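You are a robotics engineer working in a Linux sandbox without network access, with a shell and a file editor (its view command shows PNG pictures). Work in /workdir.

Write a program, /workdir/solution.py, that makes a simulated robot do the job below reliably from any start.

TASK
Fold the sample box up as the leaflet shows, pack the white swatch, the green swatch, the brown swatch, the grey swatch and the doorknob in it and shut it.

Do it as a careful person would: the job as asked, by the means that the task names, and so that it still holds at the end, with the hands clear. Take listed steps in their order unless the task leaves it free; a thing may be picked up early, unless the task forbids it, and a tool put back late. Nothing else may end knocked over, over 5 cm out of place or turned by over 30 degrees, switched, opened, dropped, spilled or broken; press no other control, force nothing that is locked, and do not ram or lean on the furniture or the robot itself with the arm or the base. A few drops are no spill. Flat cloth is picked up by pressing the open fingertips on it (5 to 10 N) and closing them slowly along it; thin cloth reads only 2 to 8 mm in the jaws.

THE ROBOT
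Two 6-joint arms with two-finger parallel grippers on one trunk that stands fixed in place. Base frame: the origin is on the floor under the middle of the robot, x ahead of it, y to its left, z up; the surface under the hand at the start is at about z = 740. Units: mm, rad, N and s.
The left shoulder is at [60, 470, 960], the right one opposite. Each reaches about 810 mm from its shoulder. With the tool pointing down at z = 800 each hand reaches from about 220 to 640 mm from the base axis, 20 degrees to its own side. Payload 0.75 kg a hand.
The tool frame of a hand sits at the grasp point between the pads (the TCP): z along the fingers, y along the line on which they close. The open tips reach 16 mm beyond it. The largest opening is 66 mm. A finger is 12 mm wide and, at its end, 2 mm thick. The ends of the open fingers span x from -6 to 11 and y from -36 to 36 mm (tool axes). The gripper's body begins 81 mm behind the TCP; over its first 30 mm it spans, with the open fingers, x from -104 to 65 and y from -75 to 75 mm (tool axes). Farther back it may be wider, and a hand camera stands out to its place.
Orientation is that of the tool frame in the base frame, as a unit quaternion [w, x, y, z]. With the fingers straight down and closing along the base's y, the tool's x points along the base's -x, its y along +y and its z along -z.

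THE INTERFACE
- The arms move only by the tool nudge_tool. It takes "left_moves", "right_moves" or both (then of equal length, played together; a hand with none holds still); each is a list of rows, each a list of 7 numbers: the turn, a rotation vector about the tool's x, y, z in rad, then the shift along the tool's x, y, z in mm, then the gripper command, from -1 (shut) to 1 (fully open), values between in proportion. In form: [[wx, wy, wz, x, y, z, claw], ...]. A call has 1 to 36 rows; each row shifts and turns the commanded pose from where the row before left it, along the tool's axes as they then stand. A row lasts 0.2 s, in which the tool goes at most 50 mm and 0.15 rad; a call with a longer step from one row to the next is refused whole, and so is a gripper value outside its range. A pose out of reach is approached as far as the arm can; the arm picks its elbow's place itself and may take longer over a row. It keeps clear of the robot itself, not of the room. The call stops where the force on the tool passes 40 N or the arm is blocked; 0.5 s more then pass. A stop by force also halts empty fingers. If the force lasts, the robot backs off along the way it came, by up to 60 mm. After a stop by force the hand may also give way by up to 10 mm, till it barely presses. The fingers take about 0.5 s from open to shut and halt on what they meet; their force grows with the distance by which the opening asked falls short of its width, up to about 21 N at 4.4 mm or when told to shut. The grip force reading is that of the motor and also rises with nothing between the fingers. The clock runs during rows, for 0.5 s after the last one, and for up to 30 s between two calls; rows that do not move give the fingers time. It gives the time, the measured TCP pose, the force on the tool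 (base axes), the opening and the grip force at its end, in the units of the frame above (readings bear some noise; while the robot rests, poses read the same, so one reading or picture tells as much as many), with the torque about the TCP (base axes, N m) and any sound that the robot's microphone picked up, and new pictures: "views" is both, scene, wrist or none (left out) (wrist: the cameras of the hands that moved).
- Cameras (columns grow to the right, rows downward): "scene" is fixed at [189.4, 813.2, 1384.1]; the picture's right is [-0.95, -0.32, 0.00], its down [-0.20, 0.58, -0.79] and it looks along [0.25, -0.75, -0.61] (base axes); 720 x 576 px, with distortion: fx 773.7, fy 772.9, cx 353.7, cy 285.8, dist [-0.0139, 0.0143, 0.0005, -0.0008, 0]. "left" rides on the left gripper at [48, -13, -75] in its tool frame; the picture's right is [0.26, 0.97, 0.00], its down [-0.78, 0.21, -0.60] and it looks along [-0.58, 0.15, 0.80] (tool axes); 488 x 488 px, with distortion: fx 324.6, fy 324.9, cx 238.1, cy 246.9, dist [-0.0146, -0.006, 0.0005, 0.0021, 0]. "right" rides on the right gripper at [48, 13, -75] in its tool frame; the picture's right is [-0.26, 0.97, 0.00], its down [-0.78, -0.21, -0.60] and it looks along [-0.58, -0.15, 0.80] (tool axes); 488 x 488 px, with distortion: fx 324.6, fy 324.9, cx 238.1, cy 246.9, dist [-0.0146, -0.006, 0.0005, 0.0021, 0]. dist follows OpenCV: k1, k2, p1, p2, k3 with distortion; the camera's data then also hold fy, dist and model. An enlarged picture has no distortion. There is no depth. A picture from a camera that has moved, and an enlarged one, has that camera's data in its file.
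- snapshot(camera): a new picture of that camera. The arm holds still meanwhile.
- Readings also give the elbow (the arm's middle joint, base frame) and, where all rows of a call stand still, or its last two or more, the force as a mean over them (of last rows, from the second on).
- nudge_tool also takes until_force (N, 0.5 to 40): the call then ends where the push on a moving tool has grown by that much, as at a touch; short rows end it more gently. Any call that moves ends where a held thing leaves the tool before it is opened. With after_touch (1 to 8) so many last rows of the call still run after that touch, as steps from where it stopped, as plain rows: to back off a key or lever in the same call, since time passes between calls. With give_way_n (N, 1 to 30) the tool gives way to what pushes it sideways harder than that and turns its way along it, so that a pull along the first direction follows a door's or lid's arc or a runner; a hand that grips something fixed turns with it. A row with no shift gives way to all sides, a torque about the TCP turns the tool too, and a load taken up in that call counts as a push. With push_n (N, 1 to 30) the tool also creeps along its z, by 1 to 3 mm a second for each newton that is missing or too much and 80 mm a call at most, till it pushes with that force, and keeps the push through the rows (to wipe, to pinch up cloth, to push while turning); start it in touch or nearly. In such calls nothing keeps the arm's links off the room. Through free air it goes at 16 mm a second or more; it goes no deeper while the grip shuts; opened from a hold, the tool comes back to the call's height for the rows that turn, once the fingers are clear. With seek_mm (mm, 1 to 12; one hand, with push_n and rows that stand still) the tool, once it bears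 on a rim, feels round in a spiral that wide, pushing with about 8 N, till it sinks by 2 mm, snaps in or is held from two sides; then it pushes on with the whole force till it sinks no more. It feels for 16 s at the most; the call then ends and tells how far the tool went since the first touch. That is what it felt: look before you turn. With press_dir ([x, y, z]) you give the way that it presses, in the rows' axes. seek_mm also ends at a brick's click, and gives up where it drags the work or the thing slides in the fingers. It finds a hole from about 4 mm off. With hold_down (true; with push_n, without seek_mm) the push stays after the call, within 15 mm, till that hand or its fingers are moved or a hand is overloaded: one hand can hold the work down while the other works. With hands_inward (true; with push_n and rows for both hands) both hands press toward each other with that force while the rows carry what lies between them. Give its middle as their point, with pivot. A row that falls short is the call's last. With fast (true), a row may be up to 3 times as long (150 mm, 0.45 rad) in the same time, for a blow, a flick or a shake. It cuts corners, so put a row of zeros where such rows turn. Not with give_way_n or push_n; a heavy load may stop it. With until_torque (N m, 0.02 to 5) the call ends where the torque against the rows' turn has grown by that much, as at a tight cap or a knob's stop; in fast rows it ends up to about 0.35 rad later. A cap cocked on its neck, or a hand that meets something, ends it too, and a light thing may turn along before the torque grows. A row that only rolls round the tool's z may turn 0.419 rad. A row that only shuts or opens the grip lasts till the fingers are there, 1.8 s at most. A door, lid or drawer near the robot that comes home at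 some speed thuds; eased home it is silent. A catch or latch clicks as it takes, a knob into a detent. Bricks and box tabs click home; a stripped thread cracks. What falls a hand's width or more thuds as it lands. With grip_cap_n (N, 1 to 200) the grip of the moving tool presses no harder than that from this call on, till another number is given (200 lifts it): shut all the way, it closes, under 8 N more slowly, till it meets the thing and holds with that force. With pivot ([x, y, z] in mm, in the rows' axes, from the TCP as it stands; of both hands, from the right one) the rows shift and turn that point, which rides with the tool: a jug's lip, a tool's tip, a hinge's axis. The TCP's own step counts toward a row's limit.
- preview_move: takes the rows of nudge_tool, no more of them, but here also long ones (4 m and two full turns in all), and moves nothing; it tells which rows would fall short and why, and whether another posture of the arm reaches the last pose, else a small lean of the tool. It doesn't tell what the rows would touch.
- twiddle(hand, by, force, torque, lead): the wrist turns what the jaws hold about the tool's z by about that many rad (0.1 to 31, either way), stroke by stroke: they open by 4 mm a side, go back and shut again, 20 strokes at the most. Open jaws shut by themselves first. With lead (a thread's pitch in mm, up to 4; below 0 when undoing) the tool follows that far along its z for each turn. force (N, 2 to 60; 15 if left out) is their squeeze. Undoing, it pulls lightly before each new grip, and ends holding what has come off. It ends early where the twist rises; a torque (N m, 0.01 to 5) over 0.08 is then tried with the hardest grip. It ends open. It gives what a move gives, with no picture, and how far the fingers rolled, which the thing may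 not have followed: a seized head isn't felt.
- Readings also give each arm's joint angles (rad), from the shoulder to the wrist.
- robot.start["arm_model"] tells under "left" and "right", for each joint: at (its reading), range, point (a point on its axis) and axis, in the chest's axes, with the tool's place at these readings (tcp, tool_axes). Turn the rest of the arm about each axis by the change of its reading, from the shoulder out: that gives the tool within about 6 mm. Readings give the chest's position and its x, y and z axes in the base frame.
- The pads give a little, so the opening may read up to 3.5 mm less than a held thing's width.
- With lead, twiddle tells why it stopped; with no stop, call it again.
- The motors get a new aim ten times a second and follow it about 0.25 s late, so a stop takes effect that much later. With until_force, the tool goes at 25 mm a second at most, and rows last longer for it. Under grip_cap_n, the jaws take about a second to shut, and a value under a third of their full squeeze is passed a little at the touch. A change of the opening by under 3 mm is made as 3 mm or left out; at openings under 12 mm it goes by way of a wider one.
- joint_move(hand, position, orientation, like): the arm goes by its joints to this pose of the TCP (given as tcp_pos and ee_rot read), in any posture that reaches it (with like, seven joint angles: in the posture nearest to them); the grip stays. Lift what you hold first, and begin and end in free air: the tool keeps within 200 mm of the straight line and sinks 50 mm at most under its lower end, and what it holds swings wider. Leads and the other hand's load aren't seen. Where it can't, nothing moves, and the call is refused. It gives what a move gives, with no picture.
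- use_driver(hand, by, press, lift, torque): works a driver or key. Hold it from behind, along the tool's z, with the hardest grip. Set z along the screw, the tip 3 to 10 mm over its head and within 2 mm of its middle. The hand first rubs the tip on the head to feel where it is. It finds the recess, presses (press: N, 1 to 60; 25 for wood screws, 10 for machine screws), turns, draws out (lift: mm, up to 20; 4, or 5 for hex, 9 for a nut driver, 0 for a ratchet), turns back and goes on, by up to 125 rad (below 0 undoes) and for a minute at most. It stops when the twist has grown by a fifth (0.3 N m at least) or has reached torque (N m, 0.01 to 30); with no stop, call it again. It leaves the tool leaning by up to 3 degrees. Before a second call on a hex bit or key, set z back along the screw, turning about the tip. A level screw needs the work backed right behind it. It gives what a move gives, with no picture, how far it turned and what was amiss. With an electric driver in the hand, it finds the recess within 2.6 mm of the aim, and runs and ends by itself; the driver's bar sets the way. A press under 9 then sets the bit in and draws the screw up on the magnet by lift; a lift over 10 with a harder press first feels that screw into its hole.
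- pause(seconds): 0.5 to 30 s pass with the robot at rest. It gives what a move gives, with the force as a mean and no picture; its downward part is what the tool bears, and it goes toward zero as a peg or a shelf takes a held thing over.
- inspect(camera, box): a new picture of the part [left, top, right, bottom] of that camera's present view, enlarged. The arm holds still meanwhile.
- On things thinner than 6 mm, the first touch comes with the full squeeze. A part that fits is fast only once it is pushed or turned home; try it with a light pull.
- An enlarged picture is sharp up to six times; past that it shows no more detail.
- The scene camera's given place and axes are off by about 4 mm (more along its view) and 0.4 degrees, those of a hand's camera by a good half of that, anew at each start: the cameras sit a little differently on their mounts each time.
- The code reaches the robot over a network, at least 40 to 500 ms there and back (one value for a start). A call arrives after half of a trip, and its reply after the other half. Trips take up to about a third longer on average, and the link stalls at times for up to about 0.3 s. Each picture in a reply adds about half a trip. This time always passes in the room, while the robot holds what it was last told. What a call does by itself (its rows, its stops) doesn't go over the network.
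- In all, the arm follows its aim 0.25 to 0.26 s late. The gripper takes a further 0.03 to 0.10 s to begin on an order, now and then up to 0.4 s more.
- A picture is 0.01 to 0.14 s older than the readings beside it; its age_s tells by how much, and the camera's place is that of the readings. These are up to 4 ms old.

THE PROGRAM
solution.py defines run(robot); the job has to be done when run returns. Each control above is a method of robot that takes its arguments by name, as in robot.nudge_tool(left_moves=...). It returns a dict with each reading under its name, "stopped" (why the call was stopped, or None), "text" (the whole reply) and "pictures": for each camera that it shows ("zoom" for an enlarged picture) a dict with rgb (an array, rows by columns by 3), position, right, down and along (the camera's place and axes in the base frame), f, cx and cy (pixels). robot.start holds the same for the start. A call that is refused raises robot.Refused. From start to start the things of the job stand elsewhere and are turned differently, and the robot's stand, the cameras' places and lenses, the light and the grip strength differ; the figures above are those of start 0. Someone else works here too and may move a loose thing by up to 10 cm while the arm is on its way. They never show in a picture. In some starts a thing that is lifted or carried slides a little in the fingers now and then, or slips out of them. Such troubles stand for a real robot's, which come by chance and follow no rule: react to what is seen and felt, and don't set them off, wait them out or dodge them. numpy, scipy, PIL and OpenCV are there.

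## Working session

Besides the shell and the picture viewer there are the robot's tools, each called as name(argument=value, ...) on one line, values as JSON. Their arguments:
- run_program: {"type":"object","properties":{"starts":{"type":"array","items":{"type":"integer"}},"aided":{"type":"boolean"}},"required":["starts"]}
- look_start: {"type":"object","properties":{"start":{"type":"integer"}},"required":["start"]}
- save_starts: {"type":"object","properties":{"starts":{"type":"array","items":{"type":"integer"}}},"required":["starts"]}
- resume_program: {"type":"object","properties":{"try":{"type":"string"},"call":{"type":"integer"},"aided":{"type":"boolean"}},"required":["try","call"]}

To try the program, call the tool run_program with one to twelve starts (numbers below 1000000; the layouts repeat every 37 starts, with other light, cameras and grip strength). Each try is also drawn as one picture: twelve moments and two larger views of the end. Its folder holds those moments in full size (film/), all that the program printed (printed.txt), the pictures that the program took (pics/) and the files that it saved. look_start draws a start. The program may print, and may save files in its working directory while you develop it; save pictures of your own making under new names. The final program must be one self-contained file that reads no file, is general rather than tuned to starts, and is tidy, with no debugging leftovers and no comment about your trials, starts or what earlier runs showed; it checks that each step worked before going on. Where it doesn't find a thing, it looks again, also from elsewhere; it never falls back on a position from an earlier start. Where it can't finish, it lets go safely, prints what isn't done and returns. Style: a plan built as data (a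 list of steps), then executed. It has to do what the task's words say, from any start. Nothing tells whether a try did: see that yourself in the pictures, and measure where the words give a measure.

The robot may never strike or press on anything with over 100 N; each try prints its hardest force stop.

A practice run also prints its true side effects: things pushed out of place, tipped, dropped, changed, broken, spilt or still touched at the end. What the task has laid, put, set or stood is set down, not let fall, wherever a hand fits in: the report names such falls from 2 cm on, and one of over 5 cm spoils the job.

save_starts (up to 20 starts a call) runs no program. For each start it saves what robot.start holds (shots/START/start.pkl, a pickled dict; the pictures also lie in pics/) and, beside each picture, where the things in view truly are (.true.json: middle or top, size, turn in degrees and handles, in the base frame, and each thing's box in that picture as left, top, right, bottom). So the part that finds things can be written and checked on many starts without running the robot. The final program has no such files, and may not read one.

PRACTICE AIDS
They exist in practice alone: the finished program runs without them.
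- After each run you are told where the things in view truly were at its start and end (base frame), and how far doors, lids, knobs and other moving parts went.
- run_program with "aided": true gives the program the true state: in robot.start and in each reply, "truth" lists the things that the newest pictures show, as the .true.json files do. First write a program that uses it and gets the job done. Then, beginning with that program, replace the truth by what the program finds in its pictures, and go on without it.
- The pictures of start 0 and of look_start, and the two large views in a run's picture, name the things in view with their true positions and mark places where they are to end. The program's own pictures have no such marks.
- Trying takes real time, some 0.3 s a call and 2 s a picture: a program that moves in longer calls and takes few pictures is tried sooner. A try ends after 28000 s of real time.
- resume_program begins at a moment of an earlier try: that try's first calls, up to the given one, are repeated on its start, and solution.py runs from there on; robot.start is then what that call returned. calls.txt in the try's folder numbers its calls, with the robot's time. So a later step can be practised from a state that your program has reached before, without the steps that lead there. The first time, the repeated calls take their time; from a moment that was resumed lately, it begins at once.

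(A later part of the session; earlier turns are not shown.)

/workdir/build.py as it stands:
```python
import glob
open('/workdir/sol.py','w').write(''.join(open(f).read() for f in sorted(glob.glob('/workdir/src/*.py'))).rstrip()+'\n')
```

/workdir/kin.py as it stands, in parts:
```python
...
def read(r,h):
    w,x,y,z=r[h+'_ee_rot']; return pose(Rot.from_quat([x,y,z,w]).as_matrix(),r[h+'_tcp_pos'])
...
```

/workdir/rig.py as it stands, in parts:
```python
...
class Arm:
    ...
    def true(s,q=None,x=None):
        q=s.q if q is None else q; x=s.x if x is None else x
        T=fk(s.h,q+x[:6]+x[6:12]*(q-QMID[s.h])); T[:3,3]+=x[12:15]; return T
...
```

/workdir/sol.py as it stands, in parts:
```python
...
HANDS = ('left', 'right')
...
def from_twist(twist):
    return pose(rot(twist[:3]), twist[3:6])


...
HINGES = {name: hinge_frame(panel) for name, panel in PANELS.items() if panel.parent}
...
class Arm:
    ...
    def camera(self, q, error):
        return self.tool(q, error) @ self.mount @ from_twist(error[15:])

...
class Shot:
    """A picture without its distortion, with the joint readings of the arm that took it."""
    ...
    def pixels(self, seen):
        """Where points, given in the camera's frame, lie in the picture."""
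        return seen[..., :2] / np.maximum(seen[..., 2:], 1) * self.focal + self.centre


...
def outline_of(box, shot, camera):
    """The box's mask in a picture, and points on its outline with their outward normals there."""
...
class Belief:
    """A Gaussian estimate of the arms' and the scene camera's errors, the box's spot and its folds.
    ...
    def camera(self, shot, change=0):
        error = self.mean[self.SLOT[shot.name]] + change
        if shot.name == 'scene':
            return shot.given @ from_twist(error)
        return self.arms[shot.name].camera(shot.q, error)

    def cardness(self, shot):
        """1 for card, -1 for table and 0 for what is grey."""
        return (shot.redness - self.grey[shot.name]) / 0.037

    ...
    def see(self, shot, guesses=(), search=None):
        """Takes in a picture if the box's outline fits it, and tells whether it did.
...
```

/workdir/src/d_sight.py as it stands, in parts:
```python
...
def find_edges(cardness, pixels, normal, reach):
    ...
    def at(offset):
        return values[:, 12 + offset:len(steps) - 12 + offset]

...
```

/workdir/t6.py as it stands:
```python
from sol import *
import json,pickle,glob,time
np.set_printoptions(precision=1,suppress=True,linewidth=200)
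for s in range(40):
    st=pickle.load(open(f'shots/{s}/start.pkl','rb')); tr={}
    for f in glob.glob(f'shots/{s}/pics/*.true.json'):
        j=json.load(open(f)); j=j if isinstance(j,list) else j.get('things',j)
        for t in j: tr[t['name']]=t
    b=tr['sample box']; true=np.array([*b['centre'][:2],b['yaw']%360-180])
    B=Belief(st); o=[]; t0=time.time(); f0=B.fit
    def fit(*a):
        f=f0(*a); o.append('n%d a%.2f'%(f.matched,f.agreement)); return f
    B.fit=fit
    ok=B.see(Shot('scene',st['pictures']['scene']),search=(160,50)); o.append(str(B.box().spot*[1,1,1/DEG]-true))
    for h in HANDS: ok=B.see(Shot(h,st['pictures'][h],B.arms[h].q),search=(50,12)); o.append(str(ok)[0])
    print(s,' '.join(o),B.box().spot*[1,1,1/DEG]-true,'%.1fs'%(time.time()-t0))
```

```bash
cd /workdir && python3 - <<'E'
s=open('src/d_sight.py').read()
s=s.replace("return values[:, 12 + offset:len(steps) - 12 + offset]","return values[:, 12 + offset:values.shape[1] - 12 + offset]")
open('src/d_sight.py','w').write(s)
E
python3 build.py && time python3 t6.py
```

```text
0 n181 a0.99 [-0.2 -7.4  0.2] n84 a0.90 T n79 a0.99 T [-2.1 -5.2  0.1] 0.7s
1 n179 a0.92 [-3.5 -4.9  0.4] n0 a0.00 F n75 a0.97 T [-3.9 -7.4  0.3] 0.7s
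2 n206 a1.00 [-0.3  6.4 -0.4] n40 a0.98 T n106 a0.93 T [ 1.4  6.1 -0.4] 0.7s
3 n150 a0.99 [-6.5  1.1  0.3] n131 a0.99 T n113 a0.84 T [-1.3 -0.1  0.2] 0.7s
4 n235 a1.00 [-4.5 -1.1 -0. ] n79 a0.92 T n151 a0.91 T [ 1.9  4.2 -0.3] 0.7s
5 n133 a0.98 [ 3.1 -0.7  0.5] n65 a0.97 T n78 a0.99 T [ 0.5 -1.7  0.4] 1.1s
6 n220 a0.99 [-5.   1.8 -0.1] n31 a0.66 F n115 a0.91 T [-5.2  0.3 -0.1] 0.7s
7 n17 a0.18 [ 45. -85.   2.] n55 a0.96 T n88 a0.93 T [ -7.1 -10.6   1.4] 1.2s
8 n151 a0.90 [ 8.6 -9.6  0.1] n21 a0.78 F n79 a0.99 T [ 6.6 -4.   0.2] 0.7s
9 n231 a1.00 [-0.8 -2.8 -0.4] n52 a0.98 T n101 a0.99 T [ 0.6 -2.4 -0.3] 0.6s
10 n163 a0.99 [-0.8  1.4  0.6] n79 a0.84 T n82 a0.90 T [-1.  -0.2  0.5] 0.7s
11 n170 a0.85 [ 6.7 -8.7 -1.1] n22 a0.96 T n98 a0.92 T [ 3.8 -9.4 -1. ] 0.7s
12 n62 a0.83 [-3.9 -1.8  0.1] n65 a0.98 T n100 a0.89 T [-5.1 -2.7  0.1] 0.7s
13 n132 a0.93 [-0.5 -4.6  0.7] n52 a0.95 T n78 a0.91 T [-0.5 -5.   0.7] 0.7s
14 n129 a0.79 [17. 34. 17.] n56 a0.85 T n5 a0.21 F [0.1 4.3 0. ] 0.7s
15 n177 a0.93 [-5.3  1.3 -0. ] n29 a0.97 T n104 a0.98 T [ 0.6  2.7 -0.2] 0.7s
16 n221 a1.00 [-5.6  0.8 -0.1] n70 a0.88 T n75 a0.99 T [-3.4 -0.  -0.2] 0.7s
17 n143 a0.97 [-2.9  0.7  0.3] n23 a0.55 F n117 a0.76 F [-2.9  0.7  0.3] 0.7s
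18 n173 a0.80 [  15. -131.   -4.] n2 a0.08 F n37 a0.33 F [  15. -131.   -4.] 0.9s
19 n190 a0.86 [-8.9  3.3 -0.3] n25 a0.69 F n61 a0.94 T [-7.6  2.3 -0.4] 0.8s
20 n131 a0.96 [-17.1   0.8   0.4] n61 a0.98 T n113 a0.90 T [-6.7  3.3  0.2] 0.7s
21 n108 a0.56 [-21. -58.  22.] n86 a0.98 T n83 a0.93 T [-1.8 -4.2  1.4] 0.6s
22 n219 a1.00 [-3.3 -1.8  0.3] n45 a0.67 F n136 a0.83 T [-3.6 -0.6  0.3] 0.6s
23 n221 a1.00 [ 3.5 -0.4 -0. ] n112 a0.97 T n126 a0.91 T [ 3.4 -0.2 -0. ] 0.6s
24 n3 a0.04 [ 11. -56.   0.] n45 a0.98 T n105 a0.85 T [ 9.2 -6.4 -0.5] 0.6s
25 n172 a0.91 [-3.8 -4.3 -0. ] n28 a0.97 T n108 a0.89 T [-5.7  2.6  0. ] 0.6s
26 n170 a0.99 [ 0.6 -8.6 -0.5] n51 a0.98 T n74 a0.97 T [-2.8 -4.1 -0.4] 0.7s
27 n58 a0.37 [38. 25. 37.] n6 a0.23 F n15 a0.27 F [38. 25. 37.] 0.9s
28 n191 a0.88 [ 4.4 -2.7  0.1] n61 a0.80 T n136 a0.91 T [-0.4 -2.  -0.1] 0.7s
29 n206 a0.92 [ 2.3 -5.2  0.5] n71 a0.88 T n140 a0.92 T [ 1.3 -1.   0.5] 0.7s
30 n221 a0.98 [ 0.8 -1.2  0.1] n0 a0.00 F n122 a0.94 T [ 1.7 -0.5  0.2] 0.7s
31 n166 a0.92 [-1.7 -7.6  0.3] n32 a0.97 T n78 a0.99 T [-3.  -6.5  0.2] 0.7s
32 n160 a0.83 [ 6.1 -9.5  0.3] n76 a0.85 T n33 a0.56 F [-1.8 -4.2  0.5] 0.8s
33 n197 a0.87 [-1.4  2.7  0.4] n29 a0.97 T n2 a0.02 F [-2.   2.2  0.5] 0.7s
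34 n205 a0.95 [ 2.9 -1.5  0.6] n0 a0.00 F n153 a0.85 T [4.6 1.1 0.7] 0.7s
35 n178 a0.90 [-4.8  4.1 -0.4] n37 a0.82 T n106 a0.94 T [-7.6  2.3 -0.6] 0.7s
36 n170 a0.83 [-4.2 -1.2  0.6] n57 a0.90 T n167 a0.99 T [-0.   1.8  0.4] 0.7s
37 n215 a1.00 [ 3.6 -0.8  0.2] n86 a0.97 T n83 a0.94 T [0.7 0.5 0.3] 0.7s
38 n229 a1.00 [-3.5 -3.   0.3] n38 a0.97 T n57 a0.98 T [-5.4 -2.3  0.3] 0.6s
39 n160 a0.99 [7.8 0.9 0. ] n65 a0.79 F n103 a0.92 T [ 5.7  1.1 -0. ] 0.7s
real	0m30.080s
user	0m25.810s
sys	0m2.391s
```

```bash
cd /workdir && cat > dbg.py <<'E'
from sol import *
import json,pickle,glob
np.set_printoptions(precision=1,suppress=True,linewidth=200)
def overlay(B,shot,change=None,gain=1):
    change=np.zeros(9+len(HINGES)) if change is None else change
    cam,box=B.camera(shot)@from_twist(change),B.box(change[6:])
    mask,pts,nrm,own,tol=outline_of(box,shot,cam)
    im=np.clip(shot.rgb*gain,0,255).astype('u1').copy()
    c=np.clip(B.cardness(shot),-1.5,1.5); im2=np.dstack([128+c*80,128-c*80,128+0*c]).astype('u1').copy()
    for p in shot.pixels(pts):
        if np.isfinite(p).all() and abs(p).max()<5000:
            for I in (im,im2): cv2.circle(I,tuple(np.round(p).astype(int)),1,(255,255,255) if I is im2 else (255,0,255),-1)
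    return im,im2
def sheet(ims,cols,w,name='/tmp/a.png'):
    ims=[cv2.resize(i,(w,int(w*i.shape[0]/i.shape[1])),interpolation=cv2.INTER_AREA) for i in ims]; H=max(i.shape[0] for i in ims)
    ims=[np.pad(i,((0,H-i.shape[0]),(0,0),(0,0))) for i in ims]
    while len(ims)%cols: ims.append(ims[0]*0)
    cv2.imwrite(name,np.vstack([np.hstack(ims[k:k+cols]) for k in range(0,len(ims),cols)])[...,::-1])
def start(s):
    st=pickle.load(open(f'shots/{s}/start.pkl','rb')); tr={}
    for f in glob.glob(f'shots/{s}/pics/*.true.json'):
        j=json.load(open(f)); j=j if isinstance(j,list) else j.get('things',j)
        for t in j: tr[t['name']]=t
    return st,tr
E
cat > t7.py <<'E'
from dbg import *
out=[]
for s in (17,18,27):
    st,tr=start(s); B=Belief(st); f0=B.fit; last=[]
    def fit(*a):
        f=f0(*a); out.append(overlay(B,a[0],f.change)); return f
    B.fit=fit
    B.see(Shot('scene',st['pictures']['scene']),search=(160,50))
    for h in HANDS: B.see(Shot(h,st['pictures'][h],B.arms[h].q),search=(50,12))
sheet([o[k] for j in range(0,9,3) for k in (0,1) for o in out[j:j+3]],6,330)
E
python3 t7.py
```

```text
(no output)
```

View /tmp/a.png

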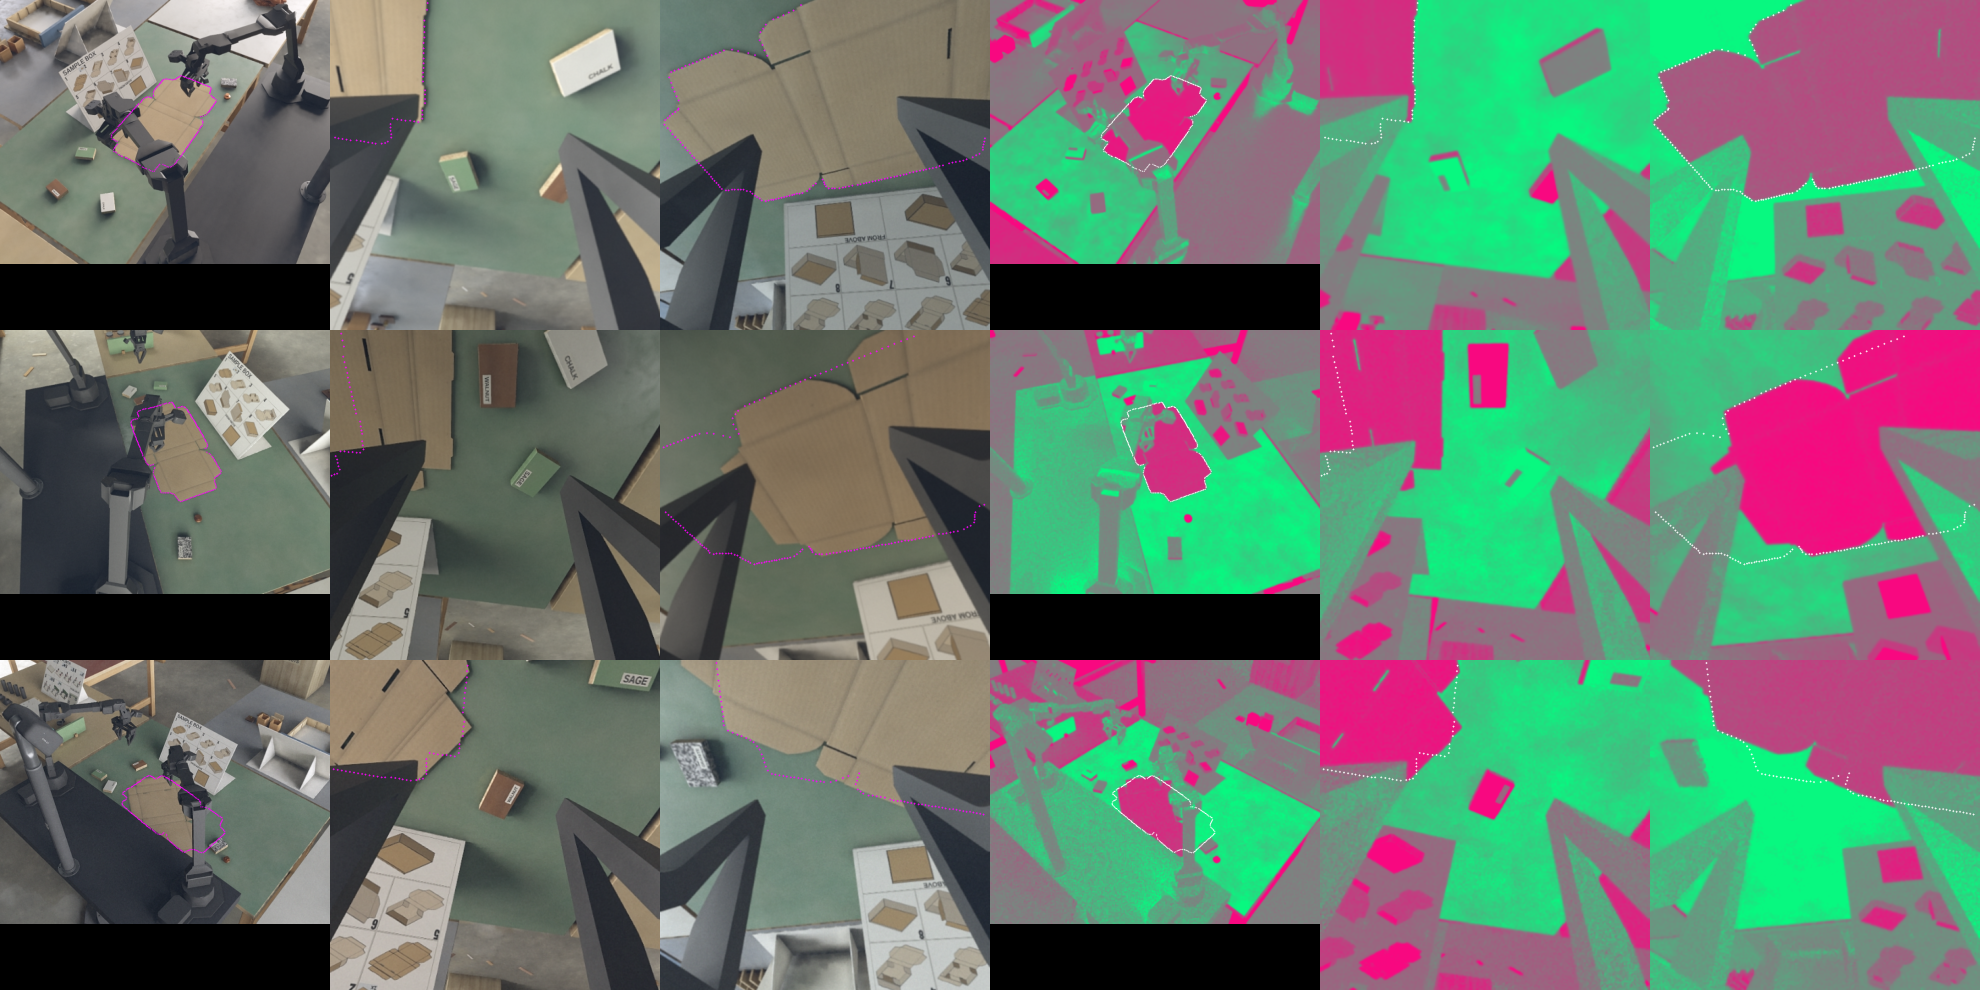

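```bash
cd /workdir && cat > t8.py <<'E'
from dbg import *
out=[]
for name in ('doorknob','green swatch','grey swatch'):
  n=0
  for s in range(40):
    for h in HANDS:
        j=json.load(open(f'shots/{s}/pics/000_{h}.true.json')); j=j if isinstance(j,list) else j.get('things',j)
        for t in j:
            if t['name']==name and n<8:
                k=[k for k in t if 'box' in k][0]; l,tp,r,b=t[k]
                if l>5 and tp>5 and r<480 and b<480:
                    im=cv2.imread(f'shots/{s}/pics/000_{h}.png')[...,::-1]; c=np.array([(l+r)/2,(tp+b)/2]); R=int(max(r-l,b-tp)*.8)
                    out.append(cv2.resize(cv2.getRectSubPix(np.ascontiguousarray(im),(2*R,2*R),tuple(c)),(200,200),interpolation=cv2.INTER_CUBIC)); n+=1
  while len(out)%8: out.append(out[0]*0)
for s,h in ((17,'left'),(18,'right'),(3,'left'),(5,'right')):
    im=cv2.imread(f'shots/{s}/pics/000_{h}.png')[...,::-1]
    for c in (((125,165),(365,225)) if h=='left' else ((125,225),(365,165))): out.append(cv2.resize(cv2.getRectSubPix(np.ascontiguousarray(im),(90,90),c),(200,200),interpolation=cv2.INTER_CUBIC))
sheet(out,8,200)
rows=[]
for s in range(37):
    st,tr=start(s); l=tr.get('leaflet'); b=tr['sample box']
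    if l: rows.append([*l['centre'],l['yaw'],*l['size'],*b['centre'][:2]])
rows=np.array(rows); print(len(rows),rows.min(0),rows.max(0)); print((rows[:,1]-rows[:,-1]).round()); print(rows[:,0],rows[:,3]); print(tr['doorknob'],tr['green swatch'])
E
python3 t8.py
```

```text
Traceback (most recent call last):
  File "/workdir/t8.py", line 10, in <module>
    k=[k for k in t if 'box' in k][0]; l,tp,r,b=t[k]
      ~~~~~~~~~~~~~~~~~~~~~~~~~~~~^^^
IndexError: list index out of range
```

View /tmp/a.png

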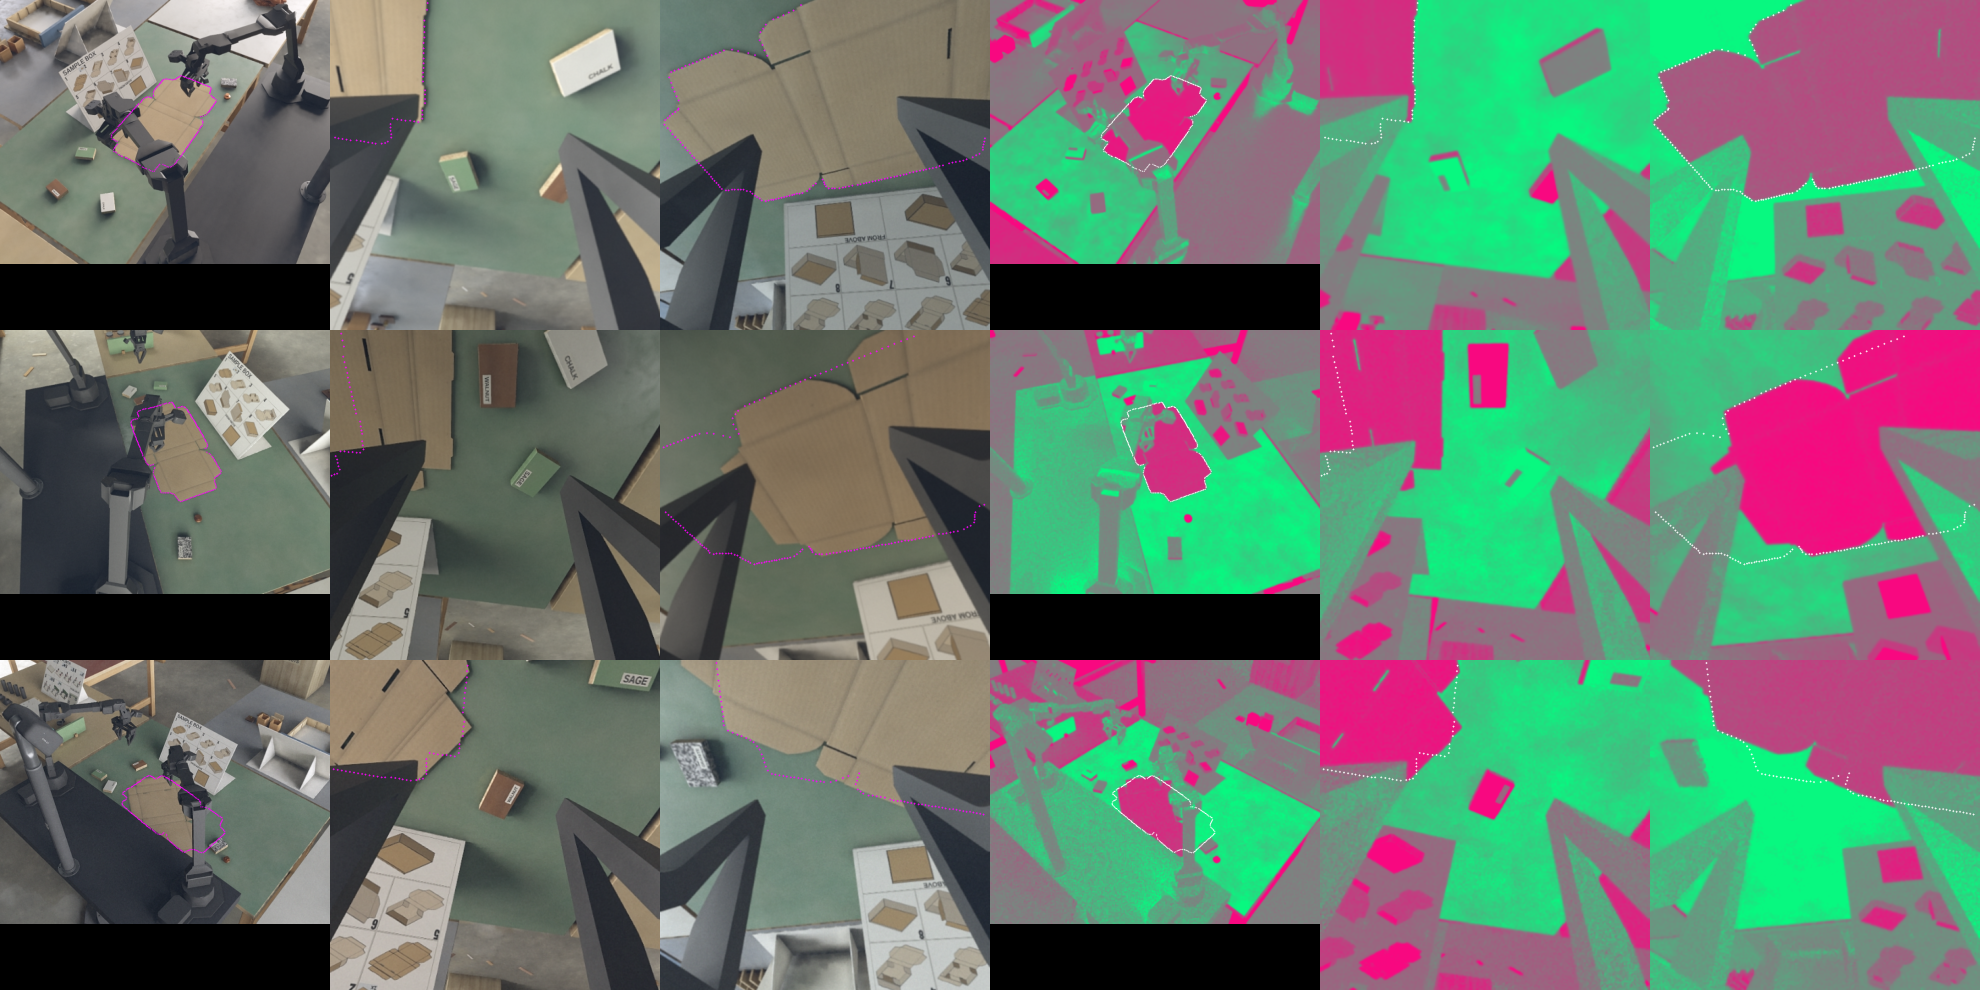

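```bash
cd /workdir && python3 -c "
from dbg import *
st,tr=start(3)
for k in ('doorknob','green swatch','leaflet','sample box'): print(tr.get(k))
print(st.keys())"
```

```text
{'name': 'doorknob', 'centre': [312.0, -413.0, 751.0], 'size': [32.0, 32.0, 22.0], 'yaw': 59.0, 'tilt': 0, 'foot_top_z': [740.0, 762.0]}
{'name': 'green swatch', 'centre': [283.0, 302.0, 749.0], 'size': [75.0, 50.0, 18.0], 'yaw': 141.0, 'tilt': 0, 'foot_top_z': [740.0, 758.0], 'box': [395, 89, 484, 171]}
None
{'name': 'sample box', 'centre': [416.0, -13.0, 741.0], 'size': [213.0, 183.0, 3.0], 'yaw': 173.0, 'tilt': 0, 'foot_top_z': [740.0, 743.0], 'box': [83, 69, 248, 264]}
dict_keys(['stopped', 'text', 'clock', 'left_tcp_pos', 'left_ee_rot', 'left_ft_force', 'left_moment', 'left_width', 'left_finger_force', 'left_joint angles', 'left_elbow', 'right_tcp_pos', 'right_ee_rot', 'right_ft_force', 'right_moment', 'right_width', 'right_finger_force', 'right_joint angles', 'right_elbow', 'chest position', 'chest axes', 'pictures', 'arm_model'])
```

```bash
cd /workdir && sed -i "s/if t\['name'\]==name and n<8:/if t['name']==name and n<8 and 'box' in t:/" t8.py && python3 t8.py
```

```text
Traceback (most recent call last):
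  File "/workdir/t8.py", line 23, in <module>
    rows=np.array(rows); print(len(rows),rows.min(0),rows.max(0)); print((rows[:,1]-rows[:,-1]).round()); print(rows[:,0],rows[:,3]); print(tr['doorknob'],tr['green swatch'])
                                         ~~~~~~~~^^^
ValueError: zero-size array to reduction operation minimum which has no identity
```

View /tmp/a.png

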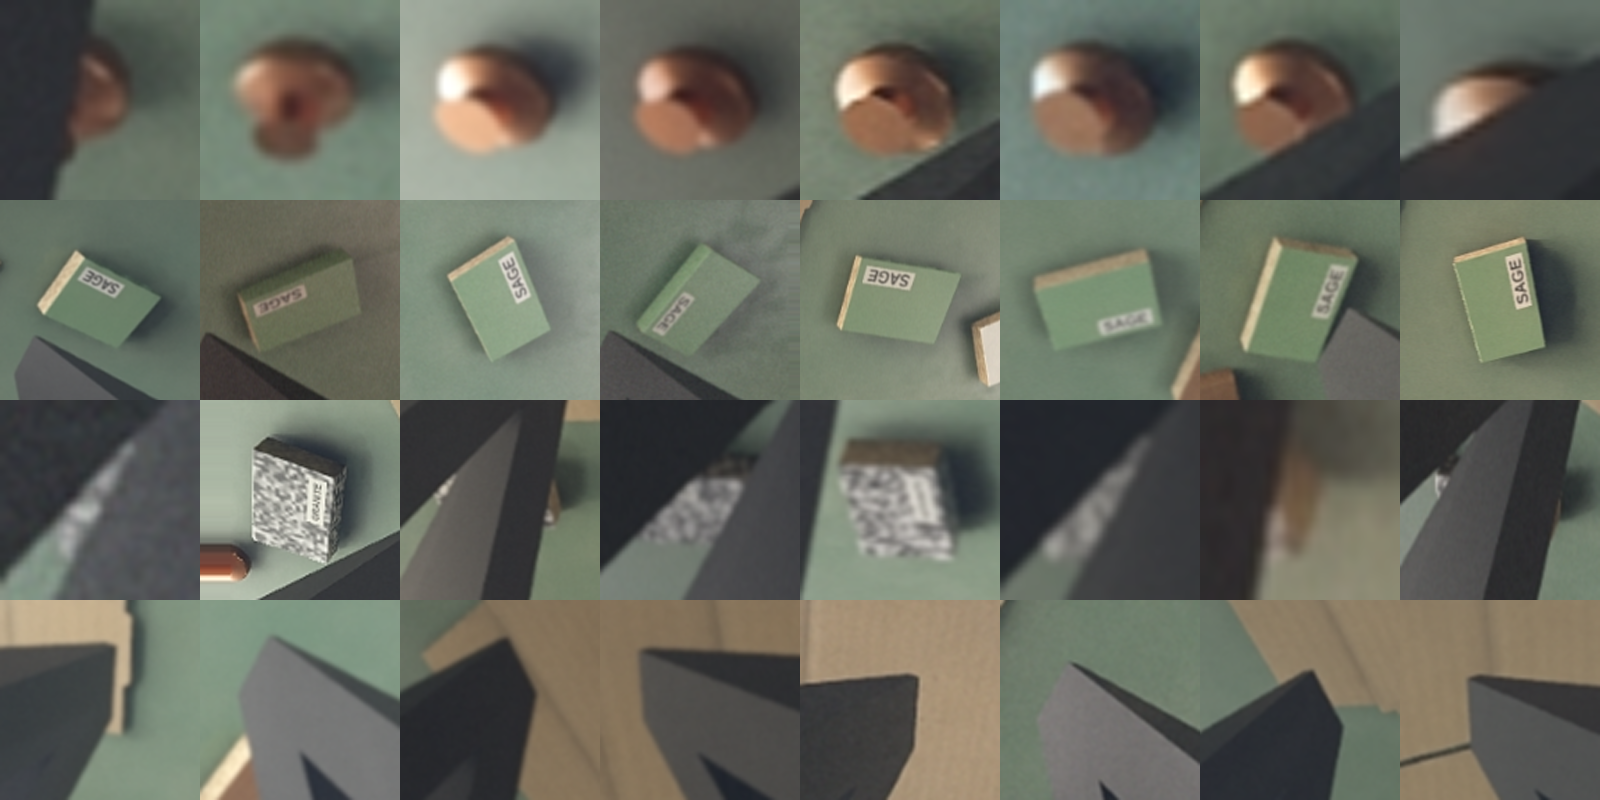

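```bash
cd /workdir && for r in 037 038 040 044 045; do echo "=== $r"; cut -c1-170 runs/${r}_start0/printed.txt | grep -v TEXT | head -70; done
```

```text
=== 037
ear near front ear (33, 45, 60, 99) -1
hold right (31, 34, 76, 65) [   0. -200.    4.]
held [   0. -201.    7.] w0 f[ 1  1 15] box[420, 52, 742] y-1 t0 nS=78
 pinched [-107.  131.   14.] w2 f[ 5 -4  1] box[419, 52, 742] y-1 t0 nS=89
 turned [-74.  62.  14.] w2 f[-8  9  2] box[419, 52, 742] y-1 t0 nFE=130 nS=90
 set box[419, 52, 742] y-1 t0 nFE=76 nS=79
== step 4 done, call 55
ear near back ear (18, 45, 60, 99) -1
hold left (27, 34, 49, 60) [  0. 170.   4.]
held [ -1. 171.   2.] w0 f[ 3 -2 15] box[419, 52, 742] y-1 t0 nFE=76 nS=79
 pinched [-107. -130.   15.] w2 f[-4 -9  3] box[419, 52, 742] y-1 t0 nBE=-1 nFE=76 nS=89
 turned [-73. -59.  16.] w2 f[-4 -9  2] box[419, 52, 742] y-1 t0 nBE=129 nS=89 nFE=76
 set box[419, 52, 742] y-1 t0 nBE=75 nFE=76 nS=79
== step 5 done, call 69
shift (30, 22, 60, 99)
pinched [-111.  -21.   25.] w2 f[-3  8  2] box[419, 52, 742] y-1 t0 nS=79 nBE=75 nFE=76
moved [-128.  -23.   25.] w2 f[-2  9  1] box[397, 69, 742] y9 t0 nS=79 nBE=75 nFE=76
shifted box[397, 69, 742] y9 t0 nS=79 nBE=75 nFE=76
crease far side (14, -8, 60, 99) (-70, 0, -1) reach 552 back 0.7
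  25 d10: shut w61/61 up w59/60 al18 tip[-8.8  2.6] f[11. 21.] g6 th 25 set 8 [-1.  0.] 
  57 d9: shut w60/60 up w52/55 al42 tip[-7.7  2.7] f[ 3. 27.] g6 th 58 set 28 [0. 0.] 
  120 d17: shut w61/62 up w15/23 al44 tip[-15.3   1.8] f[ 3. 24.] g0 th 124 set 68 [-2. -1.] 
  137 d42: shut w60/61 up w28/29 al45 tip[-38.7   2. ] f[-1. 18.] g0 th 134 set 79 [0. 0.] 
done box[394, 68, 742] y9 t0 fFE=-1 fS=79 nFE=76 fBE=-1 nS=79
== step 6 done, call 112
ear far front ear (24, 45, 60, 99) 1
hold right (28, 34, 116, 60) [   0. -200.    4.]
held [   0. -200.    7.] w0 f[ 2  2 15] box[394, 69, 742] y9 t0 fFE=-1 fS=79 nBE=75 fBE=-1
 pinched [107. 131.  13.] w2 f[ 3 -1  4] box[394, 69, 742] y9 t0 fFE=1 fS=90
 turned [74. 61. 14.] w2 f[-6  9  2] box[394, 69, 742] y9 t0 fFE=129 fS=89 nBE=75
 set box[394, 69, 742] y9 t0 fFE=75 fS=79 nBE=75
== step 7 done, call 126
shift (30, 19, 60, 99)
pinched [-110.  -21.   25.] w2 f[-3  9  2] box[395, 68, 742] y9 t0 nS=79 nBE=75 nFE=75 fS=79
moved [-113.  -32.   26.] w2 f[ 1 -7 -4] box[400, 11, 742] y-14 t0 nS=78 nBE=75 nFE=75 fS=79
shifted box[400, 11, 742] y-14 t0 nS=78 nBE=75 nFE=75 fS=79
ear far back ear (12, 45, 60, 99) 1
hold left (29, 34, 42, 22) [  0. 115.   4.]
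held [  1. 113.   2.] w0 f[ 2 -1 17] box[400, 11, 742] y-14 t0 nFE=75 fFE=75 nS=78 fS=79 nBE=75
 pinched [ 106. -132.   12.] w2 f[-5 -8  4] box[400, 11, 742] y-14 t0 fBE=1 fFE=75 nFE=75 fS=89
 turned [ 69. -57.  14.] w2 f[ -9 -11   1] box[399, 11, 742] y-15 t0 fBE=128 F=0 fS=89 fFE=75 nFE=75 B=-1 nBE=75
 set box[399, 11, 742] y-15 t0 fBE=74 nFE=75 fFE=75 fS=79 nS=78
== step 8 done, call 146
shift (32, 23, 60, 99)
pinched [-112.    2.   23.] w2 f[-3  3  3] box[399, 12, 741] y-14 t0 nS=78 nBE=75 nFE=75 fFE=75 fBE=74
moved [-105.    3.   26.] w2 f[-6  7  2] box[410, 38, 743] y-1 t1 nS=77 nBE=75 nFE=75 B=-1 fFE=75 fBE=74
shifted box[410, 38, 742] y-1 t0 nS=77 nFE=75 nBE=75 fFE=75 fBE=74
crease top (6, -8, 60, 99) (-15, 0, 1) reach 425 back 0.0
  48 d3: shut w59/60 up w56/58 al40 tip[-4.7  1.3] f[12. 27.] g6 th 47 set 11 [ 0. -1.] 12.0
  60 d5: shut w60/61 up w56/57 al43 tip[-5.4  1.4] f[14. 27.] g6 th 61 set 21 [0. 0.] 21.2
STOP stopped in row 25 (left hand): the force on the tool passed its limit at 40 N (the reading
  120 d7: shut w58/60 up w44/21 al46 tip[-7.8  5. ] f[-3.  3.] g11 th 77 set 32 [  2. -10.] 29.0
  120 d10: shut w57/59 up w17/23 al45 tip[-10.3   1.7] f[14. 19.] g0 th 120 set 62 [ 1. -3.] 57.5
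Traceback (most recent call last):
  File "solution.py", line 5, in run
    play(robot,[0]*3+[
    ~~~~^^^^^^^^^^^^^^
  File "/workdir/dev.py", line 152, in play
    steps[i](g); g.step=i+1; rb,r=g.robot,g.r; g.robot=g.r=None
=== 038
shift (33, 18, 60, 99)
pinched [-112.   -0.   24.] w2 f[-1  1  4] box[400, 12, 742] y-14 t0 nS=78 nBE=75 nFE=75 fBE=74 fFE=75
moved [-125.   38.   26.] w2 f[ 5 -8 -4] box[400, 80, 743] y0 t1 nS=78 nBE=75 nFE=75 fBE=74 fFE=75
shifted box[399, 80, 742] y0 t0 nS=78 nBE=75 nFE=75 fFE=75 fBE=74
crease top (14, -8, 60, 99) (-15, 0, 1) reach 391 back 0.0
  48 d4: shut w60/61 up w57/59 al39 tip[-4.5  1.3] f[11. 26.] g6 th 47 set 12 [1. 0.] 13.0
  61 d4: shut w59/60 up w55/56 al44 tip[-5.7  1.6] f[12. 28.] g6 th 62 set 23 [ 0. -1.] 23.2
  72 d8: shut w58/60 up w52/54 al42 tip[-8.1  1.4] f[11. 27.] g6 th 73 set 33 [ 1. -1.] 32.1
  120 d12: shut w58/61 up w18/25 al44 tip[-11.1   1.2] f[10. 20.] g0 th 121 set 61 [ 1. -1.] 60.1
done box[402, 77, 742] y0 t0 I=1 T=60 nFE=75 fFE=75 nS=78 fS=79 fBE=74
== step 9 done, call 189
front lift (15, 44, 60, 99) -1
hold right (21, 25, 33, 24) [  0.  -75.    6.7]
held [  2. -75.   7.] w0 f[ 0  1 19] box[402, 78, 741] y0 t0 I=1 fBE=74 T=60 nFE=75 fFE=75 fS=79
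 pinched [ -1. 160.  29.] w2 f[0 0 2] box[402, 78, 741] y0 t0 I=1 T=60 fBE=74 nFE=75 fFE=75 fS=79
 turned [ 1. 89. 75.] w2 f[-10  16   2] box[403, 77, 743] y0 t1 I=0 B=1 T=65 F=65 fBE=74 nFE=81 fFE=82 fS=75
 set box[403, 77, 741] y0 t0 fBE=74 T=58 fS=75 nS=74 F=36 nFE=76
== step 10 done, call 201
roll (30, 31, 85, 99) -1
 roll [  0. 105.  45.] [  6. 119.  44.] w66 f[-11  16  10] box[405, 75, 741] y-1 t0 T=58 F=22 fBE=74 nBE=75 fFE=75 nFE=76 fS=75
 roll [ 0. 91. 60.] [ 8. 94. 72.] w66 f[-6  8  5] box[407, 74, 741] y-1 t0 T=58 F=66 fBE=74 nBE=75 nFE=81 fS=73 nS=74
 roll [ 0. 80. 64.] [ 8. 80. 77.] w65 f[-2  7  4] box[407, 74, 741] y-1 t0 T=55 F=83 fBE=74 nBE=75 nFE=93 fS=73 nS=74
 roll [-0. 79. 50.] [ 7. 74. 63.] w43 f[-1  5  4] box[407, 74, 741] y-1 t0 T=54 F=90 fBE=74 nBE=75 fFE=104 nFE=104 fS=74
 roll [ 0. 74. 43.] [ 8. 66. 58.] w42 f[-4  8 17] box[407, 74, 741] y-1 t0 I=4 T=61 F=94 fBE=74 nBE=75 fFE=116 nFE=116 fS=78
Traceback (most recent call last):
  File "solution.py", line 4, in run
    play(robot,[0]*8+[
    ~~~~^^^^^^^^^^^^^^
  File "/workdir/dev.py", line 152, in play
    steps[i](g); g.step=i+1; rb,r=g.robot,g.r; g.robot=g.r=None
    ~~~~~~~~^^^
  File "solution.py", line 7, in <lambda>
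    lambda g:roll3(g,'left'),
             ~~~~~^^^^^^^^^^
  File "/workdir/dev3.py", line 86, in roll3
    for p in P: s.move(step=7,views='both',opt=dict(grip_cap_n=200),**{h:p}); s.rep(' roll %s'%tf(inv(s.B)@p[-1].T,[0,0,15.5]).round(),h)
                ~~~~~~^^^^^^^^^^^^^^^^^^^^^^^^^^^^^^^^^^^^^^^^^^^^^^^^^^^^^^
  File "/workdir/rig.py", line 99, in move
    if np.linalg.norm((s.arm[h].goal()-s.arm[h].true())[:3,3])>20: raise RuntimeError('short: '+r['text'][:600])
                                                                   ^^^^^^^^^^^^^^^^^^^^^^^^^^^^^^^^^^^^^^^^^^^^^
RuntimeError: short: clock: 552.6
left_tcp_pos: [410.2, 146.3, 813.9]
left_ee_rot: [0.007, 0.009, 0.991, -0.131]
left_ft_force: [-10.5, 12.8, 25.4]
left_moment: [-0.56, 0.13, -0.08]
left_width: 41.6
left_finger_force: 5.1
left_joint angles: [0.663, 0.531, 0.0, 1.693, 0.288, 0.768, 0.452]
left_elbow: [220.1, 345.2, 1189.1]
right_tcp_pos: [401.4, -10.3, 754.5]
right_ee_rot: [-0.302, 0.782, 0.524, 0.153]
right_ft_force: [-0.3, -1.2, 21.4]
right_moment: [0.13, 0.13, 0.08]
right_width: 0.0
right_finger_force: 14.3
right_joint angles: [0.75, 0.862, 0.0, 1.449, 1.019, 0.649, 1.925]
right_elbow: [255.0, -288.0, 1109.9]
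le
=== 040
fork (29, 25, 57, 99) -1
 fork [ -0. 114.  37.] [  2. 113.  38.] w66 f[-6  3  4] box[399, 73, 741] y0 t0 I=1 T=57 F=34 fS=86 fBE=74 nFE=76 nS=74 nBE=75
 fork [ 0. 75. 67.] [-0. 75. 67.] w66 f[-6  9  2] box[399, 72, 741] y1 t0 T=54 I=1 fS=86 F=91 fBE=74 nFE=106 nS=74 nBE=75
 fork [-0. 78. 56.] [ 1. 75. 59.] w46 f[-1  7 -3] box[397, 69, 741] y2 t0 T=54 I=1 fS=86 F=91 nFE=106 nS=74 nBE=75
 fork [-0. 76. 53.] [-3. 75. 48.] w45 f[-3  5  5] box[397, 69, 741] y2 t0 T=68 I=2 F=89 fS=86 fBE=74 nFE=109 nS=79 nBE=75
 braced w43 [ 93. -31.  12.] w44 f[ 4  1 17] box[397, 69, 741] y2 t0 T=69 I=3 F=89 fS=89 fBE=74 nFE=110 nS=79 nBE=75
== step 11 done, call 208
 alone [-5. 72. 47.] w45 f[-3  4  4] box[395, 64, 742] y3 t0 T=74 I=3 F=85 fS=86 nFE=105 fBE=74 nS=80 nBE=75
brace near side (20, 30, 39, 21) (-35, -20, 1, 6)
 braced w37 [-91. -30.   8.] w38 f[-6 -8 20] box[395, 62, 741] y3 t0 T=75 I=3 F=84 nS=89 nBE=75 nFE=89 fS=85 fBE=74
 both [ 2. 81. 47.] w45 f[-1  2  3] box[395, 62, 741] y3 t0 T=75 I=3 F=84 nS=89 nBE=75 nFE=89 fS=85 fBE=74
== step 12 done, call 216
 fork [ 8. 83. 44.] [ 3. 76. 43.] w45 f[-6  7  4] box[395, 62, 741] y3 t0 T=87 I=5 F=89 nS=89 nBE=75 fS=88
 fork [ 8. 83. 36.] [ 3. 75. 36.] w39 f[-4  4  7] box[395, 62, 741] y3 t0 T=97 I=12 F=89 nS=90 nBE=75 fS=91
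 fork [ 8. 85. 30.] [ 3. 76. 31.] w36 f[-6  5  8] box[395, 62, 741] y3 t0 T=98 I=26 F=89 nS=90 nBE=75 fS=91
STOP stopped in row 3 (left hand): the held thing left the tool; the commanded pose is now the 
 fork [ 8. 88. 24.] [ 4. 80. 24.] w31 f[ 6 -9  0] box[395, 62, 741] y3 t0 T=98 I=45 F=89 nS=90 nBE=75 fS=91
STOP stopped in row 2 (left hand): the held thing left the tool; the commanded pose is now the 
 fork [ 8. 92. 20.] [10. 90. 23.] w21 f[ 3 -3  6] box[398, 70, 741] y1 t0 T=98 I=58 F=89 nS=90 nBE=75 fS=91
 fork [ 8. 97. 16.] [10. 91. 24.] w18 f[ 3 -6 -5] box[398, 70, 742] y1 t0 T=96 I=64 F=89 nS=90 nBE=75 fS=91
 squeezed [11. 91. 26.] w18 f[-1  0 -5] box[399, 70, 743] y1 t1 T=96 I=64 F=89 nS=90 nBE=75 B=1 fS=91
 held box[399, 70, 743] y1 t1 T=95 I=65 F=89 nS=90 nBE=75 B=1 fS=91
== step 13 done, call 226
 set box[400, 78, 742] y1 t0 nBE=75 nS=86 I=36 T=61 F=50 fFE=78 nFE=84 fS=79
== step 14 done, call 227
=== 044
 fork [ 8. 83. 44.] [ 3. 76. 43.] w45 f[-6  8  4] box[395, 62, 741] y3 t0 T=88 I=5 F=88 nS=89 nBE=75 nFE=90 fBE=74
 fork [ 8. 83. 36.] [ 3. 76. 36.] w41 f[-8  7  7] box[395, 62, 741] y3 t0 T=97 I=12 F=88 nS=90 nBE=75 nFE=90 fBE=74
 fork [ 8. 85. 30.] [ 3. 76. 30.] w36 f[-6  4 10] box[395, 62, 741] y3 t0 T=97 I=27 F=89 nS=90 nBE=75 nFE=90 fBE=74
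STOP stopped in row 3 (left hand): the held thing left the tool; 
 fork [ 8. 88. 24.] [ 5. 80. 23.] w31 f[ 5 -7  1] box[395, 62, 741] y2 t0 T=97 I=48 F=88 nS=90 nBE=75 nFE=90 fBE=74
STOP stopped in row 4 (left hand): the held thing left the tool; 
upright [ 5. 80. 22.] w28 f[1 3 6] box[395, 62, 741] y2 t0 I=49 T=97 F=89 nS=90 nBE=75 fS=91 fBE=74
hold right (15, 28, 29, 14) [ -0.  -20.    5.9]
held [  2. -17.   7.] w0 f[-8 -8 29] box[395, 61, 741] y2 t0 I=50 T=97 F=90 fBE=74 nBE=75 fS=91 nS=90
== step 13 done, call 232
down g5 [ 6. 79. 11.] w28 f[-4  7 11] box[395, 61, 741] y2 t0 I=56 F=90 T=98 fBE=74 nBE=75 fS=91 nS=90
squeeze g19 [ 6. 82. 11.] w23 f[ 4 -3 -8] box[395, 60, 741] y2 t0 I=65 F=89 T=95 fBE=74 nBE=75 fS=90 nS=90
lift g18 [ 6. 82. 12.] w22 f[  0   1 -13] box[395, 61, 742] y2 t0 I=67 F=89 T=94 fBE=74 nBE=75 fS=90 nS=90
out g19 [ 6. 83. 11.] w21 f[  4 -10  -4] box[395, 61, 741] y2 t0 I=73 F=89 T=90 fBE=74 nBE=75 fS=90 nS=90
out g15 [ 5. 87. 12.] w16 f[  2 -17  -3] box[394, 63, 741] y3 t0 I=93 F=89 T=77 fBE=74 nBE=75 fS=90 nS=90
out g21 [ 4. 93. 12.] w8 f[  3 -17  -5] box[393, 65, 741] y3 t0 I=110 F=90 T=70 fBE=74 nBE=75 fS=90 nS=89
dn g21 [ 5. 93. 11.] w8 f[-12  16  23] box[393, 65, 741] y3 t0 I=100 F=90 T=80 fBE=74 nBE=75 fS=90 nS=89
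== step 14 done, call 244
 set box[393, 65, 741] y3 t0 T=80 I=99 F=90 nBE=75 fS=90 nS=89
== step 15 done, call 245
=== 045
down g5 [ 6. 79. 11.] w28 f[-3  8 11] box[395, 61, 741] y2 t0 I=56 F=90 T=98 fBE=74 nBE=75 fS=91 nS=90
squeeze g19 [ 6. 82. 11.] w23 f[ 4 -4 -8] box[395, 60, 741] y2 t0 I=65 F=89 T=95 fBE=74 nBE=75 fS=90 nS=90
lift g18 [ 6. 82. 12.] w22 f[ -1   0 -14] box[395, 61, 742] y2 t0 I=67 F=89 T=94 fBE=74 nBE=75 fS=90 nS=90
out g18 [ 6. 83. 11.] w21 f[ 1 -7 -5] box[395, 61, 741] y2 t0 I=74 F=89 T=89 fBE=74 nBE=75 fS=90 nS=90
out g12 [ 5. 88. 11.] w15 f[  4 -16  -4] box[394, 62, 741] y3 t0 I=96 F=89 T=75 fBE=74 nBE=75 fS=90 nS=90
out g18 [ 4. 94. 12.] w8 f[  4 -17 -11] box[393, 66, 741] y3 t0 I=110 F=90 T=70 fBE=74 nBE=75 fS=90 nS=89
dn g18 [ 5. 93. 10.] w8 f[-11  16  21] box[393, 66, 741] y2 t0 I=100 F=90 T=80 fBE=74 nBE=75 fS=90 nS=89
== step 14 done, call 244
 set box[393, 65, 741] y2 t0 T=80 I=99 F=90 nBE=75 fS=90 nS=89
== step 15 done, call 245
top10 [-0. 88. 52.] w0 f[-2  3 10] box[393, 65, 741] y2 t0 T=80 I=99 F=90 nBE=75 fS=90 nS=89
top25 [-0. 88. 51.] w0 f[-2  1 20] box[393, 65, 741] y2 t0 T=89 I=90 F=89 fBE=74 nBE=75 fS=90 nS=89
left box[393, 65, 741] y2 t0 T=90 fBE=74 nBE=75 fS=90 nS=89 I=90 F=89
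== step 16 done, call 253
```

```bash
cd /workdir && ls runs/061_start0 runs/061_start0/pics | head -30; grep -l leaflet -r runs --include=*.json --include=*.txt | head -5; cat lay2.py | head -30; python3 - <<'E'
from dbg import *
for s in range(37):
    st,tr=start(s); b=tr['sample box']
    print(s,np.array(b['centre'][:2]).astype(int),int(b['yaw']%360-180),' '.join('%s(%d,%d)'%(n[:2]+n[3],*t['centre'][:2]) for n,t in tr.items() if 'box' not in n and t['centre'][0]>540))
E
```

```text
runs/061_start0:
calls.txt
film
film.png
pics
printed.txt
solution.py
st21.pkl
st22.pkl
st23.pkl
st24.pkl

runs/061_start0/pics:
420_right.json
420_right.png
429_right.json
429_right.png
431_right.json
431_right.png
441_right.json
441_right.png
444_left.json
444_left.png
448_left.json
448_left.png
454_right.json
454_right.png
460_right.json
460_right.png
461_right.json
import pickle,json,glob,numpy as np,cv2
from boxm import *
from vis import outline
im=np.full((900,1500,3),255,'u1'); P=lambda x,y:(int(750-y),int(900-x))
cv2.rectangle(im,P(0,750),P(180,-750),(200,200,200),-1)
rows=[]
for s in range(37):
    T={}
    for f in glob.glob(f'shots/{s}/**/*.true.json',recursive=True):
        d=json.load(open(f)); d=d if isinstance(d,list) else d.get('things',d)
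        for t in d: T[t['name']]=t
    st=pickle.load(open(f'shots/{s}/start.pkl','rb'))
    b=T['sample box']; rows.append((s,*b['centre'][:2],b['yaw']%360-180))
    if s==0: print([ (n,T[n].get('size')) for n in T if 'box' not in n], st['chest position'])
    cv2.circle(im,P(*b['centre'][:2]),3,(0,0,0),-1)
    for n,c in (('white swatch',(150,150,0)),('green swatch',(0,160,0)),('brown swatch',(0,70,140)),('grey swatch',(90,90,90)),('doorknob',(0,0,255))):
        if n not in T: print(s,'no',n); continue
        t=T[n]; sz=t['size']; R=rz(t['yaw']*D)[:2,:2]; C=np.array([[1,1],[1,-1],[-1,-1],[-1,1]])*np.array(sz[:2])/2@R.T+t['centre'][:2]
        cv2.polylines(im,[np.array([P(*p) for p in C])],True,c,1)
    if s: assert st['chest position'][2]==960 or print(s,st['chest position']) is None
for b in ((420,52,0),(395,70,10),(400,80,0),(400,-12,0)):
    O=tf(flat((b[0],b[1],b[2]*D)),np.c_[outline(),np.zeros(len(outline()))]); cv2.polylines(im,[np.array([P(*p[:2]) for p in O])],True,(255,0,255),1)
for y in (470,-470): cv2.circle(im,P(60,y),590,(255,0,0),1)
for y in range(-700,701,100): cv2.putText(im,str(y),P(10,y),0,.4,(0,0,0))
for x in range(100,900,100): cv2.putText(im,str(x),P(x,745),0,.4,(0,0,0))
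cv2.imwrite('/tmp/a.png',im); print([tuple(int(v) for v in r) for r in rows])
0 [403  48] -18 wht(587,275) brw(550,411)
1 [373  27] 9 brw(547,311) dor(594,-301)
2 [413  85] 7 brw(647,309)
3 [416 -13] -7 brw(622,206)
4 [484  71] -23 dor(586,-402)
5 [357 118] 2 
6 [460  70] -5 gre(583,357) brw(616,460) gry(594,-334) dor(712,-268)
7 [375 135] -2 brw(602,372)
8 [357 136] -4 brw(593,480)
9 [418  69] 2 brw(596,301) gry(558,-346)
10 [416  82] -28 gry(582,-405)
11 [347  74] 23 
12 [489  51] -19 brw(560,413) gry(668,-374)
13 [411  78] -6 wht(613,299) brw(697,458)
14 [403  16] -17 brw(582,312) gry(678,-449)
15 [388  27] 29 wht(551,411)
16 [425 -66] -9 
17 [458 -19] 1 gre(637,257) brw(619,448)
18 [405 181] 4 
19 [392  41] 2 gry(584,-351)
20 [467  37] -23 gre(666,257) brw(555,410) gry(568,-425)
21 [441 108] -22 
22 [458 121] 1 gry(675,-279)
23 [464  55] -8 
24 [409 106] 0 gre(557,500) brw(570,386)
25 [428  89] -3 brw(629,398)
26 [470   2] -3 brw(669,314) gry(565,-524) dor(631,-397)
27 [382  25] -37 
28 [411  44] -11 gre(652,267)
29 [411 111] 14 brw(656,357) gry(562,-332)
30 [448 -37] 20 brw(646,315) pln(571,884)
31 [395  64] 3 brw(636,372) gry(668,-317)
32 [395  26] -17 gre(586,224) brw(659,382) dor(559,-306)
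33 [388  37] 9 wht(672,368) gre(566,364)
34 [457  18] -3 brw(658,277) gry(611,-372)
35 [390  63] 21 gre(543,454) brw(631,229)
36 [423 -11] 1 gre(584,244) brw(571,351)
```

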